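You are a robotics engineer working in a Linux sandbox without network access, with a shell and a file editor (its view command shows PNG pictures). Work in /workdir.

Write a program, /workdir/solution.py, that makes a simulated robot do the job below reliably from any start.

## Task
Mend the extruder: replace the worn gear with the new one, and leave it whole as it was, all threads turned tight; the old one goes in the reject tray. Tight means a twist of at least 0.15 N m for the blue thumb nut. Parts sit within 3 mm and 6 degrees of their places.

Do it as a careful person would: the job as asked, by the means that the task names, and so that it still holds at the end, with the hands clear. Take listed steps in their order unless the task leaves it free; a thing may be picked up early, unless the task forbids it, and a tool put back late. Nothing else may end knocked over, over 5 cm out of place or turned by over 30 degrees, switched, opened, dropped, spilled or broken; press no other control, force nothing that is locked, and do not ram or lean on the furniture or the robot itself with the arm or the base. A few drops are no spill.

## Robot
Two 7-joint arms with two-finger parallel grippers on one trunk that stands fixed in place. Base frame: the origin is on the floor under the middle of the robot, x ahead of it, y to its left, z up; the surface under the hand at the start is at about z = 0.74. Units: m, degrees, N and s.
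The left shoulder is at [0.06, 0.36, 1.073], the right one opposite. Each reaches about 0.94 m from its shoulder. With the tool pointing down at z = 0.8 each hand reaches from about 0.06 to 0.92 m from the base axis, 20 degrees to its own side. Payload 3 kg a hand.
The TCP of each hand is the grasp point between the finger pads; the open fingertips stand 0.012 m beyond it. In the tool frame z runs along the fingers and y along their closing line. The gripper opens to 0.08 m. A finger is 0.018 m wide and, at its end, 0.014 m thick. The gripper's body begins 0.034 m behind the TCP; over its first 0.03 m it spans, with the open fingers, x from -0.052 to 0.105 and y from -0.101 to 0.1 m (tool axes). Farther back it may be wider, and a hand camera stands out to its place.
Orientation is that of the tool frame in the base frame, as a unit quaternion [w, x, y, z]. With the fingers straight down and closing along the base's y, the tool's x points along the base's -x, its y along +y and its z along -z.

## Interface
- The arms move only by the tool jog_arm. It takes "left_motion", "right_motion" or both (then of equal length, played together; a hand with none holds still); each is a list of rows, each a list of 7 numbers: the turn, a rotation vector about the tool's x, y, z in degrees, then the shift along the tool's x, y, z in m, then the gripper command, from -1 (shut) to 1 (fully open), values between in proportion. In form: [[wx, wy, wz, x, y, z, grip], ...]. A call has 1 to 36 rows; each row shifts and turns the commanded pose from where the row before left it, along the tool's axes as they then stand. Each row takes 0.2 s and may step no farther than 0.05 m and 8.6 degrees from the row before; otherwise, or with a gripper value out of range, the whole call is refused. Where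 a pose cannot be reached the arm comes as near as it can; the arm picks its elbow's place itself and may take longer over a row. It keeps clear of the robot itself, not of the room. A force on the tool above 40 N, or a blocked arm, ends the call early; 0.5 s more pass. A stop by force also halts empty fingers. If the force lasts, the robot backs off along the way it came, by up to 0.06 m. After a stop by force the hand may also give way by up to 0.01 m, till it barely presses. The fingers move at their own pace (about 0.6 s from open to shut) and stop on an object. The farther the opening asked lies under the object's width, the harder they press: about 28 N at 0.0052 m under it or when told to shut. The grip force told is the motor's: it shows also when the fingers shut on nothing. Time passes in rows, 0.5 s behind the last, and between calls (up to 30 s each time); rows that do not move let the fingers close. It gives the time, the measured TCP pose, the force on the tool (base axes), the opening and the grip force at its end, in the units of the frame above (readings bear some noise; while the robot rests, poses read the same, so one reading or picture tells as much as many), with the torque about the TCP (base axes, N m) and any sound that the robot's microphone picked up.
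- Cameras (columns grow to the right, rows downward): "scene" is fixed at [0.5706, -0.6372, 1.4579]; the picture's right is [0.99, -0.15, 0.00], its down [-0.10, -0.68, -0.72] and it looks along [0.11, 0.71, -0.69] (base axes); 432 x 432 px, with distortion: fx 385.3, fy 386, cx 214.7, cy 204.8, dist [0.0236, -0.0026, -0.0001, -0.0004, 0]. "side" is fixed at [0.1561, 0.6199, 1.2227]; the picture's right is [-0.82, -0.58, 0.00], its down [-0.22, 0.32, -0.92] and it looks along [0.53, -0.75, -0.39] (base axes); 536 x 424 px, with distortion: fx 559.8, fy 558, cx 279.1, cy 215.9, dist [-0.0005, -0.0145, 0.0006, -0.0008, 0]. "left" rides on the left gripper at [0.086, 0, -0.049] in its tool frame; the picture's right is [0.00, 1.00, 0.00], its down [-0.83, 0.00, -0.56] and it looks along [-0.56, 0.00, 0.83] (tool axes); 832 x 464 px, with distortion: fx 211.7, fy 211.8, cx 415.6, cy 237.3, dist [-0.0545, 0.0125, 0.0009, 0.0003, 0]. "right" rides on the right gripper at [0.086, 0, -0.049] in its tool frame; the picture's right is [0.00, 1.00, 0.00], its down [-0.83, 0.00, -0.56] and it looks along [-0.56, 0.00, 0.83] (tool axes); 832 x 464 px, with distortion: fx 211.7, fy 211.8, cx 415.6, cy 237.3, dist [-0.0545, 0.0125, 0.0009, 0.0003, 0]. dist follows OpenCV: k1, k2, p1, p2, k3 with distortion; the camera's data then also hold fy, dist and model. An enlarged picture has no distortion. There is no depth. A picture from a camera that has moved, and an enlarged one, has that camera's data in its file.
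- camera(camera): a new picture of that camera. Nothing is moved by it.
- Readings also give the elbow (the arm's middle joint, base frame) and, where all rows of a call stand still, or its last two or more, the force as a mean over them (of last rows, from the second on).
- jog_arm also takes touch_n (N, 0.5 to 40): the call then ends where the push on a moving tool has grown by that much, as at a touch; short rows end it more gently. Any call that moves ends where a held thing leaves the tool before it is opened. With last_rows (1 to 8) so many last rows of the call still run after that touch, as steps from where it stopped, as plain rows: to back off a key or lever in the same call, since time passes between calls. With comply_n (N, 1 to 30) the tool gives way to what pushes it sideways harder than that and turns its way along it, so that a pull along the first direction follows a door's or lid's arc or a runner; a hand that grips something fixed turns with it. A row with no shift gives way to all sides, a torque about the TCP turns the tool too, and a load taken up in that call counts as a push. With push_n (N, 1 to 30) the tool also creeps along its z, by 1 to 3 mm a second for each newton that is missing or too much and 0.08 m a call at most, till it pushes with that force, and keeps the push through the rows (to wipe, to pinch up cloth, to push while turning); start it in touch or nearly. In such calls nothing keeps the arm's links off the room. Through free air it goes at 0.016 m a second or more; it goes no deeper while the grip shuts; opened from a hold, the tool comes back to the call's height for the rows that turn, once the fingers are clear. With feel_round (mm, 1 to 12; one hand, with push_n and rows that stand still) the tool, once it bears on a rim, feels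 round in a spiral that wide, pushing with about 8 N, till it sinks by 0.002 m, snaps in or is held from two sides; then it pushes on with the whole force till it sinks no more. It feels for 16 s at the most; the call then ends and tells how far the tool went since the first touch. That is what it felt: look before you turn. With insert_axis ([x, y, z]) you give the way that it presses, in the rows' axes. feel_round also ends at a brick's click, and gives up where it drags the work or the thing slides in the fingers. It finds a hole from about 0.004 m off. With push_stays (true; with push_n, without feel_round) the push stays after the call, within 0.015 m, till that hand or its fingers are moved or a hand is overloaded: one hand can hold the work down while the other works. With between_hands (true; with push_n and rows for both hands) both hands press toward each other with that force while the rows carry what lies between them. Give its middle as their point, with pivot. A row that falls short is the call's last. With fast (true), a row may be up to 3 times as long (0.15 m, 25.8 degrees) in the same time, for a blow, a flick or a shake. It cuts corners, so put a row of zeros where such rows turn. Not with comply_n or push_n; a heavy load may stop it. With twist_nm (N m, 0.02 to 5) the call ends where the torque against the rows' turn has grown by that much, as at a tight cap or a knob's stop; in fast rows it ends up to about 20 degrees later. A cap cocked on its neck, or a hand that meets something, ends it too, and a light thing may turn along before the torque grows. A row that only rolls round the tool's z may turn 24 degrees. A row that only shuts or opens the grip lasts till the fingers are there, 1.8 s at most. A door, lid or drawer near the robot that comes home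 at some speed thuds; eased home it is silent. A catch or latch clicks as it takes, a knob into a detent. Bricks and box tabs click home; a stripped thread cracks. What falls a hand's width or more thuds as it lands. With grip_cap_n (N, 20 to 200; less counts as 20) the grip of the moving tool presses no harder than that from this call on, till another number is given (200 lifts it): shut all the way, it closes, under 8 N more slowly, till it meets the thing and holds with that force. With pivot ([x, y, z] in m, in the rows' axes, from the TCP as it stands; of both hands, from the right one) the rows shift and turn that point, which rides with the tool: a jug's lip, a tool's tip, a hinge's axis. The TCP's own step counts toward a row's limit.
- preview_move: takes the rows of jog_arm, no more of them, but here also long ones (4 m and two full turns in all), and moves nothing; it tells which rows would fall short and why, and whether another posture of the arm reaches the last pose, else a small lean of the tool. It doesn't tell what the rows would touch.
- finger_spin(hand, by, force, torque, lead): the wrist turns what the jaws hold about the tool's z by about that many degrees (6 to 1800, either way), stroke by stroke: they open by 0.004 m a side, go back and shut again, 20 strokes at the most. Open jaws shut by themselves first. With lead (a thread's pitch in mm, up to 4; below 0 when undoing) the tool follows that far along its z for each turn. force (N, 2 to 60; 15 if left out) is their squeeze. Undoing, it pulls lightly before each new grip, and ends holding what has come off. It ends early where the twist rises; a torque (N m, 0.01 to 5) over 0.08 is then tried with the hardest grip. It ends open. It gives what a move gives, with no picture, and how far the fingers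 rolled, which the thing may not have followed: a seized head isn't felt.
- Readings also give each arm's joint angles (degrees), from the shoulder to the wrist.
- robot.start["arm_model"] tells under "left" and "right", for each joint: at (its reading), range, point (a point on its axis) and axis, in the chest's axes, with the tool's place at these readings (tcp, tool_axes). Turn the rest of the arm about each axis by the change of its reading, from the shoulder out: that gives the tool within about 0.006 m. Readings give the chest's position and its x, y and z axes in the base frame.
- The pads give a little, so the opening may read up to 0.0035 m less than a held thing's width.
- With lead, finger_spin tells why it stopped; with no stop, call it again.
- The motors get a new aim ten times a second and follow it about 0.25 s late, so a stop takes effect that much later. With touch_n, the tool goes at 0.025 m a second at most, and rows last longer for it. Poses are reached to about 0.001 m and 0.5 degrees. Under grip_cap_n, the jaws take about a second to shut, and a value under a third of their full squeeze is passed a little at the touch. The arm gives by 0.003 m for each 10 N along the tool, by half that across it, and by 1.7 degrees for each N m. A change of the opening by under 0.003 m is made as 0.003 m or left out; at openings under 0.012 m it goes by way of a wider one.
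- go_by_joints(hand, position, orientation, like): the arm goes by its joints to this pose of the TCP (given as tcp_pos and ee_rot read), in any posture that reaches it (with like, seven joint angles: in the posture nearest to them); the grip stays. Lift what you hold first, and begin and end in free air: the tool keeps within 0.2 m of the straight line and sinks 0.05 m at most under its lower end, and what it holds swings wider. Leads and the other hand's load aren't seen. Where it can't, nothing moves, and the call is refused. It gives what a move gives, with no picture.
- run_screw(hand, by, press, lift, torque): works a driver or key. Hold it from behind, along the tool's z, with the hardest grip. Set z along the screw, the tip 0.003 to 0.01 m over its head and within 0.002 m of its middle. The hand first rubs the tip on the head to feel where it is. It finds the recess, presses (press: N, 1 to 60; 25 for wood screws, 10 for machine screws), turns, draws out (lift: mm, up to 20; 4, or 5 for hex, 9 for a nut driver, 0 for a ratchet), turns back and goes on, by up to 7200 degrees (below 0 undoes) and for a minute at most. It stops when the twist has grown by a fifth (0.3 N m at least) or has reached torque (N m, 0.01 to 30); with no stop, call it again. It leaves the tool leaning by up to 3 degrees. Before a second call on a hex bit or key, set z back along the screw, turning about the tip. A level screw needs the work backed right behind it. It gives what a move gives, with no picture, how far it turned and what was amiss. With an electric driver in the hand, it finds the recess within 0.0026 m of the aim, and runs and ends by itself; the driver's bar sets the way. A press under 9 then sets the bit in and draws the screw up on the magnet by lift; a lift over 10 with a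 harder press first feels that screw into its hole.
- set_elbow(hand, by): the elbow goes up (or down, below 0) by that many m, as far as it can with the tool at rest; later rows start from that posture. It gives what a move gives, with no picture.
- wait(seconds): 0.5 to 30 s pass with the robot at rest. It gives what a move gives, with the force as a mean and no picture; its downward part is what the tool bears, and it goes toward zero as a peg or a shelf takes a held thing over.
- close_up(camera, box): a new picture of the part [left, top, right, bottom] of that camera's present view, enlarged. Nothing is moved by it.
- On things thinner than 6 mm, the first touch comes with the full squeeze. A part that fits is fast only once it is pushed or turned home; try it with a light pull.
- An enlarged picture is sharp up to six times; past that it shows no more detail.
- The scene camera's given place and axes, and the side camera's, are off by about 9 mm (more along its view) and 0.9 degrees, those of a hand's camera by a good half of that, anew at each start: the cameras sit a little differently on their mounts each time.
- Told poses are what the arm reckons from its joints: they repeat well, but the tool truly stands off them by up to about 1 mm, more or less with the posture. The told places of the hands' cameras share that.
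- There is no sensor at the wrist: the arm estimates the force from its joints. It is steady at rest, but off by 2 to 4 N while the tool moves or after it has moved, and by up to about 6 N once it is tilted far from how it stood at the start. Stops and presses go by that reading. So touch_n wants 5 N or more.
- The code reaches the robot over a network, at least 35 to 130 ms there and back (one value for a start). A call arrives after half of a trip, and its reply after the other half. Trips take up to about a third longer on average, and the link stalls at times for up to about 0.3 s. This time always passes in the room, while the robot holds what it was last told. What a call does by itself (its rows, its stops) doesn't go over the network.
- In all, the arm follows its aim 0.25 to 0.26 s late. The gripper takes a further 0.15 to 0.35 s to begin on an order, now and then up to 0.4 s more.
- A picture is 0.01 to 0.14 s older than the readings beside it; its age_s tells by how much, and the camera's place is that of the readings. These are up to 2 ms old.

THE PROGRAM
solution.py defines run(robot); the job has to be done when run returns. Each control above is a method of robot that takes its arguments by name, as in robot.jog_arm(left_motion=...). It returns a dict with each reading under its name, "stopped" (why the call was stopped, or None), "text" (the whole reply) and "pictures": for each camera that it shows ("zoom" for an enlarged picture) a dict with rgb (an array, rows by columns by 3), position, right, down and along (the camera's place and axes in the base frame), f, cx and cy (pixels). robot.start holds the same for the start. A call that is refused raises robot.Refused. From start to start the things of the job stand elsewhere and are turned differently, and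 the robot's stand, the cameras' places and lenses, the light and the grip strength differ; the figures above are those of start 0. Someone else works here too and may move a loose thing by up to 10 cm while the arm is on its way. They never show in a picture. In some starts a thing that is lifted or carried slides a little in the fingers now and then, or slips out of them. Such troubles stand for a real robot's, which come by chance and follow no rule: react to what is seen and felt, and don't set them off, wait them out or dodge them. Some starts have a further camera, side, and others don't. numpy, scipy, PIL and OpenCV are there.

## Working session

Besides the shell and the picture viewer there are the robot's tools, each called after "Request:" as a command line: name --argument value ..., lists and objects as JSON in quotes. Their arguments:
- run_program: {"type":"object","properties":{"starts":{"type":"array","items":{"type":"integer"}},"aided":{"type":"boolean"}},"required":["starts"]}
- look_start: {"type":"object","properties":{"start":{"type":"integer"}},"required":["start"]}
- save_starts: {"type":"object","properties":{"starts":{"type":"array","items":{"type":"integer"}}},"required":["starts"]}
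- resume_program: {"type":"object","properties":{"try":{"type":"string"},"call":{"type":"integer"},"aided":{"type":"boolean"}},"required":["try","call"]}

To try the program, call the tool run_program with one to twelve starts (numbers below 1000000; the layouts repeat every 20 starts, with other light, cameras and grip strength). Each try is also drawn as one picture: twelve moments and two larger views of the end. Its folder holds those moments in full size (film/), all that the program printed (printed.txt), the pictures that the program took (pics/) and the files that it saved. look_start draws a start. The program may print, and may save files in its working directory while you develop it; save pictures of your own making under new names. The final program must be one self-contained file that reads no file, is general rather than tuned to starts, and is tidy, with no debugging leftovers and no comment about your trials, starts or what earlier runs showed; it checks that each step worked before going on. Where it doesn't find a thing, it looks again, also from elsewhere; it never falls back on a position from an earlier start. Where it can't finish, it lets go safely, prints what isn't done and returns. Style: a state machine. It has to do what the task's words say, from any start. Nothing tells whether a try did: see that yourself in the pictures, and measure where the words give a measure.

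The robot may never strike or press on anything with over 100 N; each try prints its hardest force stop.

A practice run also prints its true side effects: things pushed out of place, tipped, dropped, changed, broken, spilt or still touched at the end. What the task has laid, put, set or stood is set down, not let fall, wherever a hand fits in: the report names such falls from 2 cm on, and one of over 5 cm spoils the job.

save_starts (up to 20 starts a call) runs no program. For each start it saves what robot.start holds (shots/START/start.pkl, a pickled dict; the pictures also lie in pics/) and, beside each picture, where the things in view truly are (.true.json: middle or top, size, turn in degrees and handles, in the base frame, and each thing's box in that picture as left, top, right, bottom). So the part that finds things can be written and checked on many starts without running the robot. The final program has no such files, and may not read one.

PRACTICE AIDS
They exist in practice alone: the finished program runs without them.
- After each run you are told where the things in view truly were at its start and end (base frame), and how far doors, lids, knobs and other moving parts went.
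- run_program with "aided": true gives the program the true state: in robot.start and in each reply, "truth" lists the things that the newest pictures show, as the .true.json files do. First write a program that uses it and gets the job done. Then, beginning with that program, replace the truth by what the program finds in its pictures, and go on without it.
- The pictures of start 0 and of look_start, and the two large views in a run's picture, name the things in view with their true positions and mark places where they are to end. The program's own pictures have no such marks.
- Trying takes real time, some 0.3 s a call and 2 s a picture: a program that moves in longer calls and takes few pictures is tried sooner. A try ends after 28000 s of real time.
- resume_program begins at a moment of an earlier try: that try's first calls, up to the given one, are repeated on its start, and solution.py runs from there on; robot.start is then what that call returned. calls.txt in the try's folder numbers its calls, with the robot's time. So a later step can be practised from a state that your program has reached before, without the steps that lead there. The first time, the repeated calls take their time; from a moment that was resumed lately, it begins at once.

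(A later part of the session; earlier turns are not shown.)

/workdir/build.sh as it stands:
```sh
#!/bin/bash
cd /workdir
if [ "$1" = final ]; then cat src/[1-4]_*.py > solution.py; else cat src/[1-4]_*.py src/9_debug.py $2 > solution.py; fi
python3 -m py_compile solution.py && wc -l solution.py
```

```bash
cd /workdir; sed -n 1,370p src/4_job.py
```

```text
# ---------------------------------------------------------------- the job

class State(Enum):
    SURVEY = auto()    # find the extruder, the board, the tray and the new gear
    NEXT = auto()      # choose the next move and the hand for it
    TAKE_OFF = auto()  # take a part off the extruder
    PICK_UP = auto()   # take up a loose part
    SEARCH = auto()    # look for a part that is not where it was
    PARK = auto()      # set the held part down on the board
    REJECT = auto()    # set the held part down in the tray
    FIT = auto()       # put the held part on its pin and make it fast
    RECOVER = auto()   # get clear after a mishap
    INSPECT = auto()   # look the finished work over
    LEAVE = auto()     # let go and take the hands away
    END = auto()


CARRYING = 0.127  # the height over the board of the lowest point of a travelling hand and its load
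VIEWING, OVERVIEW, RESTING = 0.155, 0.21, 0.35  # heights of the TCP over the board
HOVER = 0.045  # the hand stops this far over a grip to look

LEAD = 1 * MM / 360  # of the studs' thread, for each degree
FLUTE = 30
STROKE = 240
STROKE_YAWS = (-190, 50)
TIGHT = 0.15
ATTEMPTS = 10
# The support from which an outline counts as seen: where seeing is hard, as a rule, and among look-alike edges.
FAIR, GOOD, SURE = 0.45, 0.6, 0.73


class Job:
    def __init__(self, robot):
        self.robot = robot
        self.bench = bench = Bench()
        self.left = Hand(robot, 'left', (-200, 70), -90, (0, -90, 90))
        self.right = Hand(robot, 'right', (-170, 100), 90, (0, -60, -120))
        self.hand = self.left
        over_gear = bench.fitted[1:]
        self.moves = [(part, State.PARK) for part in reversed(over_gear)] + [(bench.worn_gear, State.REJECT)]
        self.moves += [(part, State.FIT) for part in [bench.new_gear] + over_gear]
        self.attempts = 0
        self.failed_holds = []
        self.problem = None

    @property
    def part(self):
        return self.moves[0][0]

    @property
    def goal(self):
        return self.moves[0][1]

    def run(self):
        handlers = {state: getattr(self, state.name.lower()) for state in State if state is not State.END}
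        state = State.SURVEY
        while state is not State.END:
            try:
                state = handlers[state]()
            except Mishap as mishap:
                print(f'{state.name}: {mishap}')
                self.problem, self.attempts = mishap, self.attempts + 1
                state = State.RECOVER if self.attempts < ATTEMPTS else State.LEAVE
            except GiveUp as reason:
                self.problem, state = reason, State.LEAVE

    # ------------------------------------------------------------ states

    def survey(self):
        bench, hand = self.bench, self.left
        self.rest(self.right)
        for x, y in ((0.54, 0.05), (0.44, 0.05), (0.54, 0.25), (0.54, -0.1)):
            self.travel(upright((x, y, bench.level + RESTING), 0))
            view = hand.look()
            if self.recognise_extruder(view):
                break
        else:
            raise GiveUp('the extruder was not found')
        self.find_board(view)
        self.find_tray(view, bench.board.pose, 0.36)
        bench.new_gear.local = pose((0, 0.2, 0)) @ bench.extruder.pose  # where the search for it begins
        self.look_for(bench.new_gear)
        self.scan_board()
        return State.NEXT

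    def next(self):
        if not self.moves:
            return State.INSPECT
        hand = self.right if self.goal is State.REJECT else self.left
        if hand is not self.hand:
            self.rest(self.hand)
            self.hand = hand
        if hand.contorted:
            self.rest(hand)
            hand.straighten()
        if not hand.calibrated and not self.calibrate():
            raise Mishap(f'the {hand.side} camera does not show the extruder')
        if not self.part.known:
            return State.SEARCH
        if self.goal is State.REJECT and self.bench.is_in_tray(self.part) and self.attempts > ATTEMPTS / 2:
            print(f'NEXT: the {self.part.name} is left as it lies in the tray')
            return self.finish_move()
        return State.TAKE_OFF if self.part.carrier is self.bench.extruder else State.PICK_UP

    def take_off(self):
        part, hand = self.part, self.hand
        self.travel(self.station(), part.clear_opening)
        self.find_extruder()
        if not self.see_on_pin(part):
            part.lose()
            raise Mishap(f'the {part.name} is not on the extruder')
        hold = raised(self.aligned(part.pose, part), part.hold)
        self.travel(self.above(hold))
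        self.close_on(part, hold)
        if part.fixing == 'thread':
            self.unscrew(part)
        elif part.fixing == 'push fit':
            self.pull_off(part)
        self.take(part)
        self.lift()
        return self.goal

    def pick_up(self):
        part, hand, hold = self.part, self.hand, None
        try:
            for looks in range(4):
                hold = self.plan_grip(part)
                hover = raised(hold, HOVER)
                if looks and hand.is_at(hover, 0.015, 10):
                    break
                self.travel(self.above(hover), part.clear_opening)
                hand.approach(hover)
                if not self.see_loose(part):
                    raise Mishap(f'the {part.name} is not where it was')
            else:
                raise Mishap(f'the {part.name} does not stay put')
            self.close_on(part, hold)
        except Mishap:
            self.failed_holds += [] if hold is None else [hold]
            part.lose()
            raise
        self.take(part)
        self.lift()
        return self.use_of_load()

    def search(self):
        self.look_for(self.part)
        return State.NEXT

    def park(self):
        part, hand, bench = self.part, self.hand, self.bench
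        self.check_grip(part)
        for _ in range(5):
            hold = bench.parking_pose(part, hand)
            if hold is None:
                self.scan_board()
                continue
            if part.round:
                self.travel(self.above(hold))
                hand.approach(raised(hold, HOVER))
            else:
                self.travel(pose((-0.085, 0, 0)) @ self.above(hold))
            bench.note_clutter(hand.look(apply(hold @ part.local, part.shape.corners), 0.045))
            if bench.has_room(part, hold, 0.003):
                break
        else:
            raise Mishap(f'there is no bare place for the {part.name}')
        if not part.round:
            self.travel(self.above(hold))
        self.set_down(part, hold)
        if tilt(part.pose) > 15:
            raise Mishap(f'the {part.name} does not stand upright yet')
        return self.finish_move() if self.goal is State.PARK else State.NEXT

    def reject(self):
        part, hand, bench = self.part, self.hand, self.bench
        self.check_grip(part)
        last = bench.tray.pose if bench.tray.known else pose((0, -0.2, 0)) @ bench.extruder.pose
        for offset in ((0, 0), (0, -0.08), (-0.08, 0), (0, 0.1)):
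            self.travel(upright(last[:3, 3] + [*offset, OVERVIEW], hand.home_yaw))
            if self.find_tray(hand.look(), last, 0.15):
                break
        else:
            raise GiveUp('the tray was not found')
        middle = bench.tray.pose
        hold = part.release_pose(part.local, middle[:3, 3] + [0, 0, TRAY_FLOOR], hand.home_yaw, 0)
        self.travel(self.above(hold))
        hand.approach(raised(hold, HOVER + 0.015))
        if not self.find_tray(hand.look(), middle, 0) or apart(bench.tray.pose, middle) > 0.01:
            raise Mishap('the tray is not where it was')
        self.set_down(part, hold)
        if not bench.is_in_tray(part):
            raise Mishap(f'the {part.name} is not in the tray')
        return self.finish_move()

    def fit(self):
        part, hand, bench = self.part, self.hand, self.bench
        self.travel(self.station() if part.round else pose((-0.06, 0, 0)) @ self.above(self.station()))
        self.find_extruder()
        if not self.check_grip(part) or not part.sits_well():
            print(f'FIT: the {part.name} sits badly in the fingers and is taken up anew')
            self.attempts += 1
            return State.PARK if self.attempts < ATTEMPTS else State.LEAVE
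        self.travel(self.above(self.hold_on_pin(part, 0)))
        start = self.hold_on_pin(part, part.entry + 3 * MM)
        hand.approach(start)
        hand.reach(start)
        if part.fixing == 'thread':
            self.start_thread(part)
            self.tighten(part)
        else:
            self.slide_on(part)
        if part.fixing == 'push fit':
            self.press_home(part)
        self.let_go(part, bench.extruder)
        self.travel(self.station())
        self.find_extruder()
        if not self.see_on_pin(part) or not self.is_seated(part):
            raise Mishap(f'the {part.name} is not in its place')
        return self.finish_move()

    def recover(self):
        hand = self.hand
        if hand.load:
            self.lift()
            return State.PARK if self.goal is State.FIT and self.attempts % 2 == 0 else self.use_of_load()
        hand.grip(max(hand.asked, hand.opening + 0.012))
        self.rise(self.bench.level + VIEWING)
        self.robot.wait(seconds=1)
        return State.NEXT if self.bench.board.known else State.SURVEY

    def inspect(self):
        bench = self.bench
        self.travel(self.station(), Hand.WIDE_OPEN)
        self.find_extruder()
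        for part in (bench.cover, *bench.nuts, bench.wheel):
            if not self.see_on_pin(part) or not self.is_seated(part):
                raise GiveUp(f'the {part.name} is not in its place')
        self.problem = None
        return State.LEAVE

    def leave(self):
        for hand in (self.hand, self.left, self.right):
            self.hand = hand
            try:
                if hand.load:
                    self.put_away(hand.load)
                hand.grip(max(hand.asked, hand.opening + 0.012))
                self.rest(hand)
            except Mishap as mishap:
                print(f'LEAVE: {mishap}')
        if self.problem is None:
            print('Done: the new gear is in, the extruder is whole and the worn gear is in the reject tray.')
        else:
            left = ', '.join(f'{goal.name.lower()} the {part.name}' for part, goal in self.moves)
            print(f'Not done: {self.problem}. Still to do: {left or "mend that"}.')
        return State.END

    def finish_move(self):
        self.moves.pop(0)
        self.attempts, self.failed_holds = 0, []
        return State.NEXT

    def use_of_load(self):
        """A part that is held at a slant has to be stood up before it is fitted."""
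        return State.PARK if self.goal is State.FIT and tilt(self.part.local) > 10 else self.goal

    # ------------------------------------------------------------ getting about

    def above(self, at):
        """The same pose of the hand at the height for carrying."""
        bottom, load = hand_bulk(Hand.WIDE_OPEN).bottom(at), self.hand.load
        if load:
            bottom = min(bottom, load.shape.bottom(at @ load.local))
        return raised(at, self.bench.level + CARRYING - bottom)

    def station(self, turn=0):
        """The pose over the shaft from which the hand sees the whole extruder."""
        at = self.bench.extruder.pose
        return upright(at[:3, 3] + [0, 0, VIEWING], wrap(heading(at), self.hand.home_yaw, 180) + turn)

    def aligned(self, at, part):
        """The upright pose that the part's outline shares with this one and that is nearest to its usual one."""
        usual = heading(self.station()) + heading(part.seat)
        return upright(at[:3, 3], wrap(heading(at), usual, part.period))

    def hold_on_pin(self, part, height):
        """The hand's pose that puts the held part this far over its seat."""
        seat = self.aligned(self.bench.extruder.pose @ part.seat, part)
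        local = part.local if part.fixing != 'thread' else pose(part.local[:3, 3])
        return raised(seat, height) @ inverse(local)

    def rise(self, height):
        hand = self.hand
        if hand.position[2] < height - 3 * MM:
            hand.go(raised(hand.pose, height - hand.position[2]), 0.012)

    def travel(self, target, opening=None):
        """Go to a high pose without passing under it or under the height for carrying."""
        hand = self.hand
        self.rise(min(target[2, 3], self.above(hand.pose)[2, 3]))
        if opening and not hand.load:
            hand.asked = opening
        hand.go(target)

    def rest(self, hand):
        working, self.hand = self.hand, hand
        height = self.bench.level + RESTING
        self.rise(height - 0.1)
        self.travel(upright((0.45, -0.4 * np.sign(hand.home_yaw), height), heading(hand.pose)))
        self.hand = working

    def hover_over(self, point, height, ahead, turn):
        """Have a point below the hand and so far ahead of it, as nearly as the arm and the board's far edge allow."""
        hand, bench = self.hand, self.bench
        at = hand.within_reach(upright((*point[:2], bench.level + height), hand.home_yaw + turn) @ pose((-ahead, 0, 0)))
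        self.travel(pose((-bench.overhang(at), 0, 0)) @ at, Hand.WIDE_OPEN)

    def look_down_on(self, point, turn=0):
        self.hover_over(point, OVERVIEW, -0.02, turn)
        return self.hand.look(point + square(0.12, 0.12), 0)

    # ------------------------------------------------------------ seeing

    def recognise_extruder(self, view):
        """Look for the wheel, then for the rest of the extruder under it, and confirm that from close by."""
        bench = self.bench
        ahead = pose((*(view.hand_pose[:2, 3] + [0.08, 0]), bench.level + bench.wheel.seat[2, 3]))
        guesses = [search(view, bench.assembly_members(),
                          [upright((*wheel[:2, 3], bench.level), yaw) for yaw in range(-180, 0, 10)],
                          square(6 * MM, 3 * MM), 4 * MM)[0]
                   for _, wheel in search_around(view, WHEEL, [ahead], 0.3, 3 * MM)[:5]]
        score, guess = max(guesses, key=lambda item: item[0])
        if score < 0.5:
            return False
        bench.extruder.put(guess)
        bench.extruder.known = self.calibrate()
        return bench.extruder.known

    def calibrate(self):
        """Find the camera's true place on the hand from the fingers and from the extruder seen from three sides."""
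        hand, bench = self.hand, self.bench
        members = bench.assembly_members()
        self.travel(self.station(), Hand.WIDE_OPEN)
        own = hand.look(apply(hand.pose, hand_outline(0.08).points), 0.02)
        around = steps(16 * MM, 2 * MM)
        _, fingers = search(own, own.fingers, [own.hand_pose], grid(around, around, around), 2 * MM)[0]
        hand.mount = inverse(fingers) @ own.camera
        views = [hand.look(bench.extruder.corners(), 0.025)]
        starts = [bench.extruder.pose @ upright((0, 0, z), yaw) for z in steps(0.015, 0.005) for yaw in steps(9, 3)]
        bench.extruder.put(search(views[0], members, starts, square(0.021, 3 * MM), 3 * MM)[0][1])

        def layout(x):
            mount, at = nudged(hand.mount, x[:6]), nudged(bench.extruder.pose, x[6:])
            placed = [(shape, at @ local) for shape, local in members]
            return [own.arrange(own.fingers, own.hand_pose, [], own.hand_pose @ mount)] + [
                view.arrange(*item, [p for p in placed if p is not item], view.hand_pose @ mount)
                for view in views for item in placed]

        for turn in hand.turns:
            if turn:
                self.travel(self.station(turn))
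                views.append(hand.look(bench.extruder.corners()))
            x, supports = adjust(layout, [4 * MM] * 3 + [0.7] * 3 + [4 * MM] * 3 + [0, 0, 3], 3.5 * MM)
            hand.mount = nudged(hand.mount, x[:6])
            bench.extruder.put(nudged(bench.extruder.pose, x[6:]))
        hand.calibrated = min(supports[0], np.mean(supports[1:])) > GOOD
        return hand.calibrated
```

```bash
cd /workdir; sed -n 371,710p src/4_job.py
```

```text
    def find_board(self, view):
        bench = self.bench
        starts = [bench.extruder.pose @ upright((0, 0, 0), yaw) for yaw in steps(9, 1.5)]
        _, guess = search(view, BOARD_OUTLINE, starts, square(0.1, 4 * MM), 4 * MM)[0]
        bench.board.put(refine([view], BOARD_OUTLINE, guess, bench.placed(), [5 * MM, 5 * MM, 0, 0, 0, 2], 6 * MM)[0])

    def scan_board(self):
        """Note where there is room to set parts down."""
        for y in (0.28, 0.18):
            self.bench.note_clutter(self.look_down_on(self.bench.extruder.position + [0, y, 0]))

    def find_tray(self, view, near, radius):
        bench = self.bench
        starts = [upright((*near[:2, 3], bench.level), yaw) for yaw in range(0, 180, 12)]
        others = bench.placed(bench.tray, *[part for part in bench.parts if bench.is_in_tray(part)])
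        guesses = [at for _, at in search_around(view, TRAY_OUTLINE, starts, radius, 5 * MM)
                   if EXTRUDER.distance(apply(inverse(bench.extruder.pose), at[None, :3, 3]))[0] > 0.03]
        fits = [refine([view], TRAY_OUTLINE, at, others, [5 * MM, 5 * MM, 0, 0, 0, 10], 6 * MM) for at in guesses[:4]]
        at, support = max(fits, key=lambda item: item[1], default=(None, 0))
        if support > FAIR:
            bench.tray.put(at)
        return support > FAIR

    def find_extruder(self):
        """Bring the extruder's pose up to date: it stands loose on the board."""
        hand, bench = self.hand, self.bench
        extruder, others = bench.extruder, bench.placed(*bench.assembly())
        for shift, turn in ((0.005, 4), (0.03, 24), (0.12, 24)):
            view = hand.look(extruder.corners(), shift)
            pitch = min(shift / 4, 4 * MM)
            starts = [extruder.pose @ upright((0, 0, 0), yaw) for yaw in steps(turn, 2 if turn < 10 else 4)]
            _, guess = search(view, bench.assembly_members(), starts, square(shift, pitch), pitch, others)[0]
            on_it = [(part.shape, guess @ part.local) for part in bench.assembly()[1:]]
            at, support = refine([view], EXTRUDER, guess, others + on_it, [2 * MM, 2 * MM, 0.3 * MM, 0, 0, 2])
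            if support > GOOD:
                extruder.put(at)
                return
        raise Mishap('the extruder is not where it was')

    def see_on_pin(self, part):
        """Whether the part is on its pin, at whatever height; if so, note where."""
        bench = self.bench
        seat, others = bench.extruder.pose @ part.seat, bench.placed(part)
        starts = [raised(seat, z) for z in np.arange(-1 * MM, part.entry + 1 * MM, 1 * MM)]
        view = self.hand.look(np.concatenate([apply(at, part.shape.corners) for at in (seat, starts[-1])]), 0.005)
        _, guess = search(view, part.shape, starts, np.zeros((1, 3)), 1.5 * MM, others)[0]
        spread = [0.4 * MM, 0.4 * MM, 2 * MM, 1, 1, 0 if part.round else 1]
        at, support = max((refine([view], part.shape, start, others, spread, 1.5 * MM) for start in (seat, guess)),
                          key=lambda fit: fit[1])
        if support > SURE:
            part.put(at, bench.extruder)
        return support > SURE

    def is_seated(self, part):
        return apart(part.local, part.seat) < (1.8 if part.round else 2.5) * MM and tilt(part.local) < 3

    def see_loose(self, part):
        """Whether a loose part is still about where it was; if so, note where, and what is round it."""
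        bench = self.bench
        view = self.hand.look(part.corners(), 0.022)
        others, play = bench.placed(part), 2 * part.has_heading(part.pose)
        starts = [turned(part.pose, (0, 0, yaw)) for yaw in steps(3 * play, 2)]
        _, guess = search(view, part.shape, starts, square(0.012, 1.2 * MM), 1.2 * MM, others)[0]
        at, support = refine([view], part.shape, guess, others, [2 * MM, 2 * MM, 0.3 * MM, 0, 0, play])
        found = support > (GOOD if tilt(at) < 15 else FAIR)
        if found:
            part.put(at)
            bench.note_clutter(view)
        return found

    def look_for(self, part):
        """Look for a part on its pin if it last was near that, and all over the bench; then from other sides."""
        bench = self.bench
        for turn in self.hand.turns:
            if np.linalg.norm((part.position - bench.extruder.position)[:2]) < 0.08:
                self.travel(self.station(turn), Hand.WIDE_OPEN)
                self.find_extruder()
                if self.see_on_pin(part):
                    return
            for place in bench.places_to_search(part):
                with suppress(OutOfReach):
                    if any(self.size_up(part, at, turn) for at in self.spot(part, place, turn)):
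                        return
        raise GiveUp(f'the {part.name} was not found')

    def spot(self, part, place, turn):
        """The few poses round a place, and at its level, at which something looks like the part."""
        starts = [part.resting(pose(place) @ way, place[2]) for way in part.ways_to_lie()]
        guesses = []
        for score, at in search_around(self.look_down_on(place, turn), part.shape, starts, 0.12, 2.5 * MM):
            if score < FAIR or len(guesses) == 3:
                break
            if all(apart(at, other) > 0.015 for other in guesses) and self.bench.is_vacant(part, raised(at, 8 * MM)):
                guesses.append(at)
        return guesses

    def size_up(self, part, guess, turn=0):
        """Whether a loose part is near a pose, seen from above and at a slant; if so, note just how it lies."""
        views = []
        for ahead in (-0.06, 0.07):
            self.hover_over(guess[:3, 3], VIEWING, ahead, turn)
            views.append(self.hand.look(apply(guess, part.shape.corners), 0.025))
        at, support = self.bench.locate(views, part, guess[:3, 3])
        if support > GOOD:
            part.put(at)
            self.bench.note_clutter(views[0])
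        return support > GOOD

    def check_grip(self, part):
        """Whether the part can be made out in the fingers; if so, note how it sits there."""
        hand = self.hand
        view = hand.look(part.corners(), 0.008)
        starts = [leaned(part.pose, angle) for angle in steps(18, 3)]
        spread = [2 * MM, 0.3 * MM, 1.5 * MM, 0.7, 3, 0 if part.round else 1]
        at, support = refine([view], part.shape, part.pose, [], spread, 1.5 * MM, hand.pose)
        for way in ((0.55, 0, 0.85), (0, 0, 1), (1, 0, 0)):  # across the line of sight, down, sideways
            shifts = np.outer(steps(9 * MM, 0.5 * MM), hand.pose[:3, :3] @ way)
            _, guess = search(view, part.shape, starts, shifts, 1 * MM)[0]
            slid, slid_support = refine([view], part.shape, guess, [], spread, 1.5 * MM, hand.pose)
            if slid_support > support + 0.1:
                at, support = slid, slid_support
        if support > FAIR:
            part.put(at, hand)
        return support > FAIR

    # ------------------------------------------------------------ handling

    def plan_grip(self, part):
        """The way to hold a loose part that is least awkward and keeps the hand clear of other things."""
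        bench = self.bench
        options = [(self.awkwardness(part, hold), hold) for hold in part.ways_to_hold()
                   if self.hand.can_turn_to(heading(hold)) and gap(part.room, hold, BOARD, bench.board.pose) > 0]
        least, best = np.inf, None
        for cost, hold in sorted(options, key=lambda option: option[0]):
            if cost >= least:
                break
            room = bench.clearance(part, hold)
            clutter = bench.cluttered[bench.under(part.room, hold, 0.002)].sum()
            cost += 30 * min(clutter, 10) + 4e4 * max(0, 0.005 - room)
            if room > 0 and cost < least:
                least, best = cost, hold
        if best is None:
            raise Mishap(f'the {part.name} lies where the hand does not fit')
        return best

    def awkwardness(self, part, hold):
        """What speaks against a hold, counted in degrees of turn from the usual one."""
        turn = wrap(heading(hold) - heading(self.station()) - heading(part.seat))
        pitch = pitch_of(inverse(hold) @ part.pose)
        slant_left = 0 if self.goal is State.REJECT else abs(pitch + np.clip(-pitch, *RELEASE_LEANS))
        failures = sum(is_near(hold, failed, 0.015, 10) for failed in self.failed_holds)
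        overhang = max(0, self.bench.overhang(hold) - 0.025)
        return abs(turn) + 20 * tilt(hold) + 40 * slant_left + 500 * failures + 1e4 * overhang

    def close_on(self, part, hold):
        hand = self.hand
        over = raised(hold, 0.02 + part.entry * (part.carrier is self.bench.extruder) * 0.5)
        hand.approach(over)
        hand.reach(over, 0.6 * MM)
        hand.approach(hold)
        hand.reach(hold, 0.5 * MM)
        hand.close_on(part)

    def take(self, part):
        """From now on the part rides with the hand."""
        hand = self.hand
        local = inverse(hand.pose) @ part.pose
        part.carrier, part.local = hand, pose((local[0, 3], 0, local[2, 3]), (0, pitch_of(local), 0))
        hand.load = part

    def lift(self):
        """Lift the held part to the height for carrying, without dragging along what it may hang on."""
        hand, high = self.hand, self.above(self.hand.pose)
        if hand.position[2] < high[2, 3] - 3 * MM and hand.feel(high, 9):
            part = hand.load
            self.let_go(part, None)
            part.lose()
            raise Mishap(f'the {part.name} is stuck')

    def let_go(self, part, carrier):
        hand = self.hand
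        if hand.load:
            part.put(part.pose, carrier)
        hand.load = None
        hand.grip(part.clear_opening)

    def set_down(self, part, hold):
        """Lower the part till it stands, let go, and see that it stays there.

        A part that the hand can't bring upright is let go just over the surface, to tip over onto a steady face.
        """
        hand = self.hand
        stands = tilt(hold @ part.local) < 5 and part.shape.bottom(hold @ part.local) < part.room.bottom(hold) + 2 * MM
        hand.approach(raised(hold, 12 * MM))
        if not hand.feel(raised(hold, (-8 if stands else 2) * MM), 5, hand.CREEP) and stands:
            raise Mishap(f'the {part.name} did not come to stand')
        self.let_go(part, None)
        part.put(self.bench.settled(part, part.pose))
        self.rise(hold[2, 3] + HOVER)
        if not (stands and self.see_loose(part) or self.size_up(part, part.pose)):
            part.lose()
            raise Mishap(f'the {part.name} is not where it was set down')

    def put_away(self, part):
        """Set the held part down on a bare place or, for want of one, on whatever is under it."""
        hand = self.hand
        hold = self.bench.parking_pose(part, hand)
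        if hold is not None:
            self.lift()
            self.travel(self.above(hold))
        hand.feel(raised(hand.pose, TABLE - hand.position[2]), 6, hand.CREEP)
        self.let_go(part, None)

    def height_over_seat(self, part):
        return part.pose[2, 3] - (self.bench.extruder.pose @ part.seat)[2, 3]

    def comes_up(self, distance):
        """Pull lightly. Tells whether the hand follows; if it does not, ease off again."""
        hand = self.hand
        before = hand.position[2]
        hand.shift(distance)
        if hand.position[2] - before > 0.6 * distance:
            return True
        hand.shift(-distance)
        return False

    def pull_off(self, part):
        hand = self.hand
        before = hand.position[2]
        hand.shift(0.014)
        if hand.position[2] - before < 0.011:
            raise Mishap(f'the {part.name} does not come off')
        part.put(raised(part.pose, hand.position[2] - before), self.bench.extruder)

    def regrip_nut(self, part, yaw):
        """Open, turn back to a yaw with the TCP over the nut, and shut again."""
        hand = self.hand
        hand.asked = part.width + 0.011
        hand.play([hand.row()] + hand.rolling(yaw - hand.yaw))
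        hand.reach(upright(raised(part.pose, part.hold)[:3, 3], yaw), 1 * MM, 1.5)
        hand.close_on(part)

    def turn_nut(self, part, angle, **options):
        """Turn the held nut along its thread. Tells whether the twist stopped it."""
        hand, before = self.hand, self.hand.yaw
        height = self.height_over_seat(part)
        climb = np.clip(height + angle * LEAD, 0, part.entry) - height
        stopped = hand.play(hand.rolling(angle, climb), **options)
        part.put(raised(part.pose, climb * (hand.yaw - before) / angle), self.bench.extruder)
        if not hand.holds(part):
            raise Mishap(f'the fingers slipped off the {part.name}')
        return stopped

    def unscrew(self, part):
        first = wrap(heading(self.station()), STROKE_YAWS[0], FLUTE)
        for _ in range(13):
            self.regrip_nut(part, first)
            self.turn_nut(part, STROKE)
            if self.height_over_seat(part) > part.entry - 1.5 * MM and self.comes_up(3 * MM):
                part.put(raised(part.pose, 3 * MM), self.bench.extruder)
                return
        raise Mishap(f'the {part.name} does not come off')

    def slide_on(self, part):
        """Lower the part over its pin, feeling round for the hole where it bears on the pin's top."""
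        hand = self.hand
        slow = 10 * MM if part.fixing else 5 * MM
        for tries_left in (2, 1, 0):
            height = self.height_over_seat(part)
            if height < slow + 1 * MM or not hand.feel(raised(hand.pose, slow - height)):
                hand.feel(raised(hand.pose, -5 * MM - self.height_over_seat(part)), 6, hand.CREEP)
            if self.height_over_seat(part) < 7.5 * MM:
                return
            if tries_left:
                down = -(hand.pose @ TOOL)[2, :3]
                hand.play([hand.row()] * 4, push_n=10, feel_round=4, insert_axis=[float(v) for v in down])
        raise Mishap(f'the {part.name} does not go on its pin')

    def press_home(self, part):
        hand = self.hand
        snapped = False
        for _ in range(10):
            hand.shift(-2 * MM)
            snapped = snapped or hand.heard('snap')
            if hand.push > 30 or snapped and hand.push > 18:
                break
        for _ in range(10):
            if hand.push < 3:
                break
            hand.shift(2 * MM)
        hand.load = None
        part.put(self.bench.extruder.pose @ part.seat, self.bench.extruder)
        if self.comes_up(2.5 * MM):
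            self.take(part)
            raise Mishap(f'the {part.name} does not hold')

    def start_thread(self, part):
        """Set the nut on its stud, turn it a little, and try with a pull that the thread has caught."""
        hand, extruder = self.hand, self.bench.extruder
        touched = hand.feel(raised(hand.pose, -10 * MM), 5, hand.CREEP)
        if not touched or abs(self.height_over_seat(part) - part.entry) > 2.5 * MM:
            raise Mishap(f'the {part.name} does not sit on its stud')
        hand.play(hand.rolling(-STROKE / 2, -STROKE / 2 * LEAD, (*part.local[:2, 3], 0)))
        if self.comes_up(4.5 * MM):
            raise Mishap(f'the thread of the {part.name} did not catch')
        hand.load = None
        part.put(raised(extruder.pose @ part.seat, part.entry - STROKE / 2 * LEAD), extruder)

    def tighten(self, part):
        """Run the nut down in long strokes, then turn it on in small steps till the twist has risen.

        Single readings of the twist are rough, so their mean is compared with that of the freely running nut.
        """
        hand = self.hand
        first = wrap(heading(self.station()), STROKE_YAWS[1], FLUTE)
        free = [hand.twist]
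        for _ in range(12):
            self.regrip_nut(part, first)
            stroke = min(STROKE, FLUTE * (int(self.height_over_seat(part) / LEAD / FLUTE) - 3))
            if stroke > 0 and not self.turn_nut(part, -stroke, twist_nm=0.35):
                free.append(hand.twist)
                continue
            twists = []
            while hand.yaw > first - STROKE:
                self.turn_nut(part, -4)
                (free if stroke <= 0 and self.height_over_seat(part) > 50 * LEAD else twists).append(hand.twist)
                if len(twists) >= 10 and np.mean(twists[-10:]) - np.mean(free) >= TIGHT:
                    return
        raise Mishap(f'the {part.name} does not come tight')


def run(robot):
    Job(robot).run()
```

```bash
cd /workdir; cat src/9_debug.py; cat src/x_drop3.py; cat ed.py; cat rp.py; cat v7.py; cat v4.py; cat smoke.py; cat lg.sh; ls runs | tail -40
```

```text
# ======== development recorder (not part of the final program)
import pickle as _pickle, sys as _sys, traceback as _tb
_LOG = []
_TXT = open('log.txt', 'w')


def _note(*a):
    _TXT.write(' '.join(str(x) for x in a) + '\n'); _TXT.flush()


class _Recorder:
    def __init__(s, robot):
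        s._r, s.start, s.Refused, s.n, s.truth, s.t = robot, robot.start, robot.Refused, 0, robot.start.get('truth'), 0
        _LOG.append(('start', {}, s._strip(robot.start)))

    def _strip(s, r):
        d = dict(r)
        d['pictures'] = {k: {kk: (cv2.imencode('.png', vv)[1] if kk == 'rgb' else vv) for kk, vv in v.items()} for k, v in r.get('pictures', {}).items()}
        return d

    def __getattr__(s, name):
        def call(**k):
            s.n += 1
            r = getattr(s._r, name)(**k)
            s.truth = r.get('truth', s.truth); s.t = r.get('time_s', s.t)
            _LOG.append((name, k, s._strip(r)))
            who = [f.name for f in _tb.extract_stack()[:-1] if f.name not in ('run', 'play', 'call', '<module>', 'wrapped')][-3:]
            h = 'left' if 'left_motion' in k or k.get('camera', k.get('hand')) == 'left' else 'right'
            if h + '_tcp_pos' in r:
                q = np.array(r[h + '_ee_rot']); m = np.eye(4); m[:3, :3] = Rotation.from_quat(np.roll(q, -1)).as_matrix()
                heard = [l for l in r['text'].split('\n') if l.startswith('heard') or 'fell short' in l or 'hardest' in l and r['stopped'] and 'limit' in r['stopped']]
                _note(f'#{s.n} {s.t:.0f}s', '/'.join(who), h[0], np.round(np.array(r[h + '_tcp_pos']) * 1e3, 1).tolist(), 'y%.1f' % heading(m @ TOOL), 'j7', r[h + '_joint angles'][6],
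                      'F', r[h + '_wrist_force'], 'Mz', r[h + '_moment'][2], 'op', r[h + '_opening'], r[h + '_finger_force'], (r['stopped'] or '').split(':', 1)[-1][:60], *heard)
            else:
                _note(f'#{s.n}', '/'.join(who), name, k.get('box'))
            return r
        return call


_TN = {'worn gear': 'worn gear', 'new gear': 'new gear', 'bearing': 'ball bearing', 'cover': 'extruder cover', 'thumb nut': 'blue thumb nut',
       'feed wheel': 'feed wheel', 'extruder': 'extruder body', 'tray': 'reject tray'}


def _err(job, thing):
    c = [t for t in job.robot.truth or [] if t['name'] == _TN[thing.name]]
    if not c or not thing.known:
        return f'{thing.name} at {np.round(thing.pose[:3, 3] * 1e3, 1)} known {thing.known} truth {[(t["centre"], t["tilt"]) for t in c]}'
    t = min(c, key=lambda t: np.linalg.norm(np.array(t['centre']) - thing.pose[:3, 3]))
    e = (thing.pose[:3, 3] - np.array(t['centre'])) * 1e3
    if thing.name in ('extruder', 'tray'):
        e[2] = (thing.pose[2, 3] - 0.748) * 1e3
    return f'{thing.name} err {np.round(e, 1)} yaw {heading(thing.pose):.1f}/{t["yaw"]} tilt {tilt(thing.pose):.1f}/{t["tilt"]} at {t["centre"]}'


_SNAPS = []


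def _things(j):
    b = j.bench
    return [b.extruder, b.tray, b.board] + b.parts


def _snap(j):
    T = _things(j); H = [j.left, j.right]; A = T + H
    ix = lambda o: None if o is None else [i for i, a in enumerate(A) if a is o][0]
    plain = lambda o: {k: v for k, v in vars(o).items() if k not in ('shape', 'carrier', 'robot', 'load', 'reading', 'cells', 'bare', 'cluttered') and isinstance(v, (np.ndarray, int, float, bool, str, tuple, np.floating, np.bool_))}
    import copy
    return copy.deepcopy(dict(things=[(ix(t.carrier), plain(t)) for t in T],
                hands=[(ix(h.load), {k: v for k, v in h.reading.items() if k not in ('pictures', 'truth', 'arm_model')}, plain(h)) for h in H],
                hand=ix(j.hand), moves=[(ix(p), g.name) for p, g in j.moves], job=plain(j), bench=plain(j.bench),
                bare=np.packbits(j.bench.bare), cluttered=np.packbits(j.bench.cluttered)))


def _restore(j, s):
    T = _things(j); H = [j.left, j.right]; A = T + H
    ob = lambda i: None if i is None else A[i]
    for t, (c, d) in zip(T, s['things']):
        t.carrier = ob(c); t.local = d['local'].copy(); t.known = d['known']
        for k, v in d.items():
            if k not in ('width', 'height', 'hold', 'pin_top', 'seat', 'period', 'round', 'clear_opening', 'entry', 'local'): setattr(t, k, v)
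    for h, (l, r, d) in zip(H, s['hands']):
        h.load, h.reading = ob(l), r
        for k, v in d.items():
            if k not in ('yaws', 'home_yaw', 'turns'): setattr(h, k, v.copy() if isinstance(v, np.ndarray) else v)
    j.hand = ob(s['hand']); j.moves = [(ob(p), State[g]) for p, g in s['moves']]
    vars(j).update(s['job']); vars(j.bench).update(s['bench'])
    n = j.bench.bare.size
    j.bench.bare = np.unpackbits(s['bare'])[:n].reshape(j.bench.bare.shape).astype(bool)
    j.bench.cluttered = np.unpackbits(s['cluttered'])[:n].reshape(j.bench.bare.shape).astype(bool)


def _wrap(name, show):
    inner = getattr(Job, name)
    def wrapped(self, *a, **k):
        T = _things(self)
        _SNAPS.append((self.robot.n, name, [[i for i, t in enumerate(T) if t is x][0] for x in a if isinstance(x, Thing)], _snap(self)))
        if show is None:
            _note('==', name, self.moves[0][0].name if self.moves else '', 'attempts', self.attempts)
        try:
            out = inner(self, *a, **k)
        except (Mishap, GiveUp) as e:
            _note('!!', name, type(e).__name__, e)
            raise
        if show:
            _note('  >', name, out, show(self, *a))
        return out
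    setattr(Job, name, wrapped)


for _s in State:
    if _s not in (State.END, State.NEXT):
        _wrap(_s.name.lower(), None)
_wrap('find_extruder', lambda j, *a: _err(j, j.bench.extruder))
_wrap('calibrate', lambda j, *a: _err(j, j.bench.extruder) + f' mount {np.round(j.hand.mount[:3, 3] * 1e3, 1)}')
_wrap('find_tray', lambda j, *a: _err(j, j.bench.tray))
_wrap('see_on_pin', lambda j, p: _err(j, p) + f' seat {np.round((p.local[:3, 3] - p.seat[:3, 3]) * 1e3, 1)}')
_wrap('see_loose', lambda j, p: _err(j, p))
_wrap('size_up', lambda j, p, *a: _err(j, p))
_wrap('check_grip', lambda j, p: _err(j, p) + f' local {np.round(p.local[:3, 3] * 1e3 + [0, 0, p.hold * 1e3], 1)} {np.round(turn_of(p.local), 1)}')
_adjust = adjust


def adjust(*a):
    x, s = _adjust(*a)
    _note('     sup', np.round(s, 2).tolist())
    return x, s


def run(robot):
    rec = _Recorder(robot)
    try:
        Job(rec).run()
    except Exception:
        _note(_tb.format_exc()); print(_tb.format_exc()[-700:])
    finally:
        _note('END', [(t['name'], t.get('centre'), t.get('yaw'), t.get('tilt')) for t in rec.truth or []])
        _pickle.dump(_LOG, open('calls.pkl', 'wb')); _pickle.dump(_SNAPS, open('snaps.pkl', 'wb'))


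# ======== staged drops, followed by the program's own recovery
_rng = None
_done = set()
def _staged(inner, p_drop):
    def state(self):
        global _rng
        hand, part, bench = self.hand, self.hand.load, self.bench
        if _rng is None: _rng = np.random.default_rng(int(self.robot.start['left_tcp_pos'][0] * 1e4) + _SEED)
        key = (id(part), self.goal)
        if key in _done: return inner(self)
        _done.add(key)
        if _rng.random() > p_drop: return inner(self)
        side = np.sign(-hand.home_yaw); E = bench.extruder.position
        plain = _rng.random() < _PLAIN
        if plain:
            at = self.above(upright(E + [_rng.uniform(-0.03, 0.03), side * _rng.uniform(0.0, 0.22), 0], hand.home_yaw + heading(part.seat)))
            self.travel(at); lean = 0
        else:
            lean = _rng.uniform(60, 100) if part.round else _rng.uniform(0, 40)
            spot = E + [_rng.uniform(-0.07, 0.05), side * _rng.uniform(0.14, 0.28), 0]
            high = upright(spot + [0, 0, 0.25], hand.home_yaw)
            self.travel(high)
            at = leaned(high, -lean); hand.go(at)
            hand.feel(raised(at, bench.level + 0.03 - hand_bulk(0.08).bottom(at)))
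        hand.load = None; part.lose()
        hand.grip(part.width + 0.02)
        self.robot.wait(seconds=1.5)
        if not plain: hand.go(at); hand.go(high)
        _note('!! STAGED', part.name, 'lean', round(lean))
        print(f'drop {part.name[:9]} #{self.robot.n} lean {lean:.0f}')
        raise Mishap('.')
    return state
_SEED, _PLAIN = 3, 0.3
Job.park, Job.reject, Job.fit = _staged(Job.park, 0.5), _staged(Job.reject, 0.8), _staged(Job.fit, 0.3)
import re
def sub(path, old, new, count=1):
    s=open(path).read()
    assert s.count(old)>=1, (path, old[:60])
    assert count!=1 or s.count(old)==1, ('many', old[:60])
    open(path,'w').write(s.replace(old,new))
def method(path, name, new):
    s=open(path).read()
    m=re.search(r'    def %s\(.*?(?=\n    def |\n    @|\n    # ---|\n\n\ndef |\n\n\nclass |\Z)'%name, s, re.S)
    assert m, name
    open(path,'w').write(s[:m.start()]+new.strip('\n')+('\n' if new.strip() else '')+s[m.end()+(0 if new.strip() else 1):])
G,H,B,J,D=['/workdir/src/%s.py'%n for n in ('1_geom','2_hand','3_bench','4_job','9_debug')]
# offline replay helpers: load(run) ; job_at(run, n, name)
import os,sys,pickle,glob,time
os.makedirs('/tmp/rp',exist_ok=True); os.chdir('/tmp/rp')
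exec(''.join(open(f).read() for f in sorted(glob.glob('/workdir/src/[1-49]_*.py'))))
os.chdir('/workdir')
from PIL import Image, ImageDraw
np.set_printoptions(precision=2,suppress=True,linewidth=200)
_C={}
def rdir(run): return glob.glob(f'/workdir/runs/*{run}')[-1] if not os.path.isdir(f'/workdir/runs/{run}') else f'/workdir/runs/{run}'
def calls(run):
    if run not in _C: _C.clear(); _C[run]=pickle.load(open(rdir(run)+'/calls.pkl','rb'))
    return _C[run]
def snaps(run): return pickle.load(open(rdir(run)+'/snaps.pkl','rb'))
def dec(r):
    r=dict(r); r['pictures']={k:{kk:(cv2.imdecode(vv,1) if kk=='rgb' else vv) for kk,vv in v.items()} for k,v in r['pictures'].items()}; return r
class Diverged(BaseException): pass
class Fake:
    Refused=ValueError
    def __init__(s,run,n=0):
        s.L=calls(run); s.n=n; s.start=dec(s.L[0][2]); s.truth=None
        for c in s.L[:n+1]: s.truth=c[2].get('truth',s.truth)
    def __getattr__(s,name):
        def call(**k):
            s.n+=1
            if s.n>=len(s.L) or s.L[s.n][0]!=name: raise Diverged(f'{s.n} {name}')
            r=dec(s.L[s.n][2]); s.truth=r.get('truth',s.truth); return r
        return call
def job_at(run,snap):
    j=Job(Fake(run,snap[0])); _restore(j,snap[3]); return j,[_things(j)[i] for i in snap[2]]
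def find(run,n,name=None):
    c=[s for s in snaps(run) if s[0]<=n and (name is None or s[1]==name)]; return c[-1]
def overlay(view,items,zoom=1,flip=True):
    img=(255*(view.rgb/255)**0.8).astype(np.uint8)
    if zoom!=1: img=cv2.resize(img,None,fx=zoom,fy=zoom,interpolation=cv2.INTER_CUBIC)
    for it in items:
        _,shape,seen,bl=view.arrange(*it)
        m=Match(view,shape,seen,bl,0.001)
        px=view.pixels(apply(seen,m.points))
        ok=(abs(m.misses(seen))<0.5*MM+0.7*m.scale)&(m.clarity>0.5)
        for p,o in zip(px,ok):
            cv2.circle(img,tuple(np.round(((p+0.5)*zoom-0.5)*16).astype(int)),24,(0,255,0) if o else (255,0,255),-1,cv2.LINE_AA,4)
    return img[::-1,::-1] if flip else img
def sheet(ims,out='/workdir/my/a.png',cols=2,tags=None,width=None):
    if width: ims=[cv2.resize(np.ascontiguousarray(i),None,fx=width/i.shape[1],fy=width/i.shape[1],interpolation=cv2.INTER_AREA) for i in ims]
    w=max(i.shape[1] for i in ims);h=max(i.shape[0] for i in ims)
    W=Image.new('RGB',(w*cols,h*((len(ims)+cols-1)//cols)))
    for k,i in enumerate(ims):
        W.paste(Image.fromarray(np.ascontiguousarray(i)),(k%cols*w,k//cols*h))
        if tags: ImageDraw.Draw(W).text((k%cols*w+3,k//cols*h+3),str(tags[k]),fill=(255,255,0))
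    W.save(out)
def pic(run,n):
    return list(dec(calls(run)[n][2])['pictures'].values())[0]['rgb'][::-1,::-1]
# replay every size_up of some runs through the current locator
from rp import *
from rp import _TN
from ds import crop
import rp,sys; rp.adjust=rp._adjust
def cases(pattern):
    for d in sorted(glob.glob('runs/'+pattern)):
        run=os.path.basename(d); L=calls(run)
        for s in snaps(run):
            if s[1]!='size_up': continue
            j,(part,)=job_at(run,s); V=[]; truth=[]; pts=[]
            for n in range(s[0]+1,min(s[0]+9,len(L))):
                r=L[n][2]
                if L[n][0]=='close_up': V.append(View(dec(r)['pictures']['zoom'],j.hand)); pts.append(j.hand.pose); truth+=r.get('truth',[])
                elif 'left_tcp_pos' in r: j.hand.reading=r
                if len(V)==2: break
            if len(V)<2: continue
            # the guess: where the first zoom's centre ray meets the level
            v=V[0]; ray=v.camera[:3,:3]@np.array([*((v.size/2-v.centre)/v.f),1]); eye=v.camera[:3,3]
            g=apply(pts[0],[-0.06,0,0]); g[2]=j.bench.level+part.height/2
            c=eye+ray*(g[2]-eye[2])/ray[2]
            if np.linalg.norm(c-g)>0.012: g=c
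            T=[t for t in truth if t['name']==_TN[part.name] and np.linalg.norm((np.array(t['centre'])-g)[:2])<0.02]
            T=[t for t in T if not any(o.known and o is not part and np.linalg.norm(o.position-t['centre'])<0.004 for o in j.bench.parts)]
            yield run,s[0],j,part,V,g,(min(T,key=lambda t:np.linalg.norm(np.array(t['centre'])-g)) if T else None)
if __name__=='__main__':
    ims=[];tags=[];good=[];false=[]
    for run,n,j,part,V,g,t in cases(sys.argv[1]):
        at,s=j.bench.locate(V,part,g)
        if t:
            tt=min(t['tilt'],180-t['tilt']) if part.flat else t['tilt']; e=(at[:3,3]-t['centre'])*1e3
            bad=abs(tilt(at)-tt)>6 or np.linalg.norm(e)>2.5 or s<0.75; good.append(s)
        else: bad=s>0.55; tt=e=None; false.append(s)
        if bad:
            print(run[4:],n,part.name,'true tilt',tt,'tilt %.0f'%tilt(at),'err',e,'s %.2f'%s,(at[:3,3]-j.bench.extruder.position),flush=True)
            if not tags or np.linalg.norm(g-last)>0.005: ims+=[crop(v,at[:3,3],0.035,200) for v in V]; tags+=[f'{run[9:]} {n} {part.name}']*2; last=g
    print('true',len(good),np.sort(good)[:8],'false',len(false),np.sort(false)[-8:])
    if ims: sheet(ims[:36],cols=6,tags=tags,out=sys.argv[2])
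from ds import *
import sys
import rp; rp.adjust=rp._adjust
D=dataset()
for e in D[int(sys.argv[1])::2]:
    j,part,V=views_of(e); t0=time.time()
    if len(V)<5: continue
    v=V[4]; eye=v.camera[:3,3]; zc=j.bench.level+part.height/2+0.002
    c=eye+(e['centre']-eye)*(zc-eye[2])/(e['centre'][2]-eye[2])+[0.002,-0.002,0]
    at,s=j.bench.locate([V[2],V[3]],part,c)
    tt=min(e['tilt'],180-e['tilt']) if part.flat else e['tilt']
    bad=abs(tilt(at)-tt)>8 or np.linalg.norm(at[:3,3]-e['centre'])>0.003 or s<GOOD
    print(e['name'],e['tilt'],e['run'][4:],'tilt %.0f'%tilt(at),'err',np.round((at[:3,3]-e['centre'])*1e3,1),'s %.2f'%s,'%.1fs'%(time.time()-t0),'BAD' if bad else '',flush=True)
# replay the survey of a recorded run through the current code, as far as the calls agree
from rp import *
j=Job(Fake('015_start19',0))
try: j.survey()
except Diverged as e: print('diverged',e)
print(j.bench.extruder.position,j.bench.tray.known,j.bench.new_gear.known)
for name in ('park','pick_up','reject'):
    S=[s for s in snaps('015_start19') if s[1]==name]
    for s in S:
        j,_=job_at('015_start19',s); t=time.time(); p=j.part
        if name=='park': h=j.bench.parking_pose(p,j.hand); print(name,p.name,h[:3,3]-j.bench.extruder.position,heading(h),tilt(h),j.bench.has_room(p,h,0.003),'%.1fs'%(time.time()-t))
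        if name=='pick_up':
            h=j.plan_grip(p); print(name,p.name,(h[:3,3]-p.position)*1e3,heading(h),tilt(h),'%.1fs'%(time.time()-t))
            if p.round and not p.flat:
                keep=p.pose
                for way in p.ways_to_lie()[1:4]:
                    p.put(p.resting(pose(p.position)@way,j.bench.level)); t=time.time()
                    try: h=j.plan_grip(p); print('    tilt',round(tilt(p.pose)),(h[:3,3]-p.position)*1e3,round(heading(h)),round(pitch_of(pose(turn=(0,0,-heading(h)))@h)),'%.1fs'%(time.time()-t))
                    except Mishap as m: print('   ',m)
print('--- releases')
for s in [s for s in snaps('015_start19') if s[1]=='park']:
    j,_=job_at('015_start19',s); p=j.part
    for pitch in (136,-156,46,-66,102,20) if p.round else (20,-20):
        p.local=pose((0,0,-0.005),(0,pitch,0)); t=time.time()
        h=j.bench.parking_pose(p,j.hand)
        print(p.name,pitch,None if h is None else (h[:3,3]-j.bench.extruder.position,round(pitch_of(pose(turn=(0,0,-heading(h)))@h)),'fall %.0f'%((p.shape.bottom(h@p.local)-j.bench.level)*1e3)),'%.1fs'%(time.time()-t))
#!/bin/bash
# lg.sh run from to : log lines between call numbers
awk -v a=$2 -v b=$3 '/^#/{n=substr($1,2)+0} n>=a&&n<=b' /workdir/runs/*$1/log.txt | sed -e 's/_run_code\///' -e 's/  */ /g' -e 's/(the readings.*//' -e 's/the force on the tool changed by as much as was asked.*/TOUCH/' -e 's/the torque.*/TWIST/' | cut -c1-${4:-175}
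014_start6
014_start8
014_start9
015_start18
015_start19
015_start21
015_start24
015_start26
015_start31
015_start32
015_start34
015_start35
015_start36
015_start38
015_start39
016_start0
016_start1
016_start11
016_start12
016_start14
016_start15
016_start16
016_start2
016_start4
016_start6
016_start8
016_start9
017_start1
017_start10
017_start11
017_start13
017_start15
017_start17
017_start18
017_start2
017_start3
017_start5
017_start7
017_start9
018_start17
```

```bash
cd /workdir; rm -rf src_018; cp -r src src_018; ./build.sh final
```

```text
1622 solution.py
```

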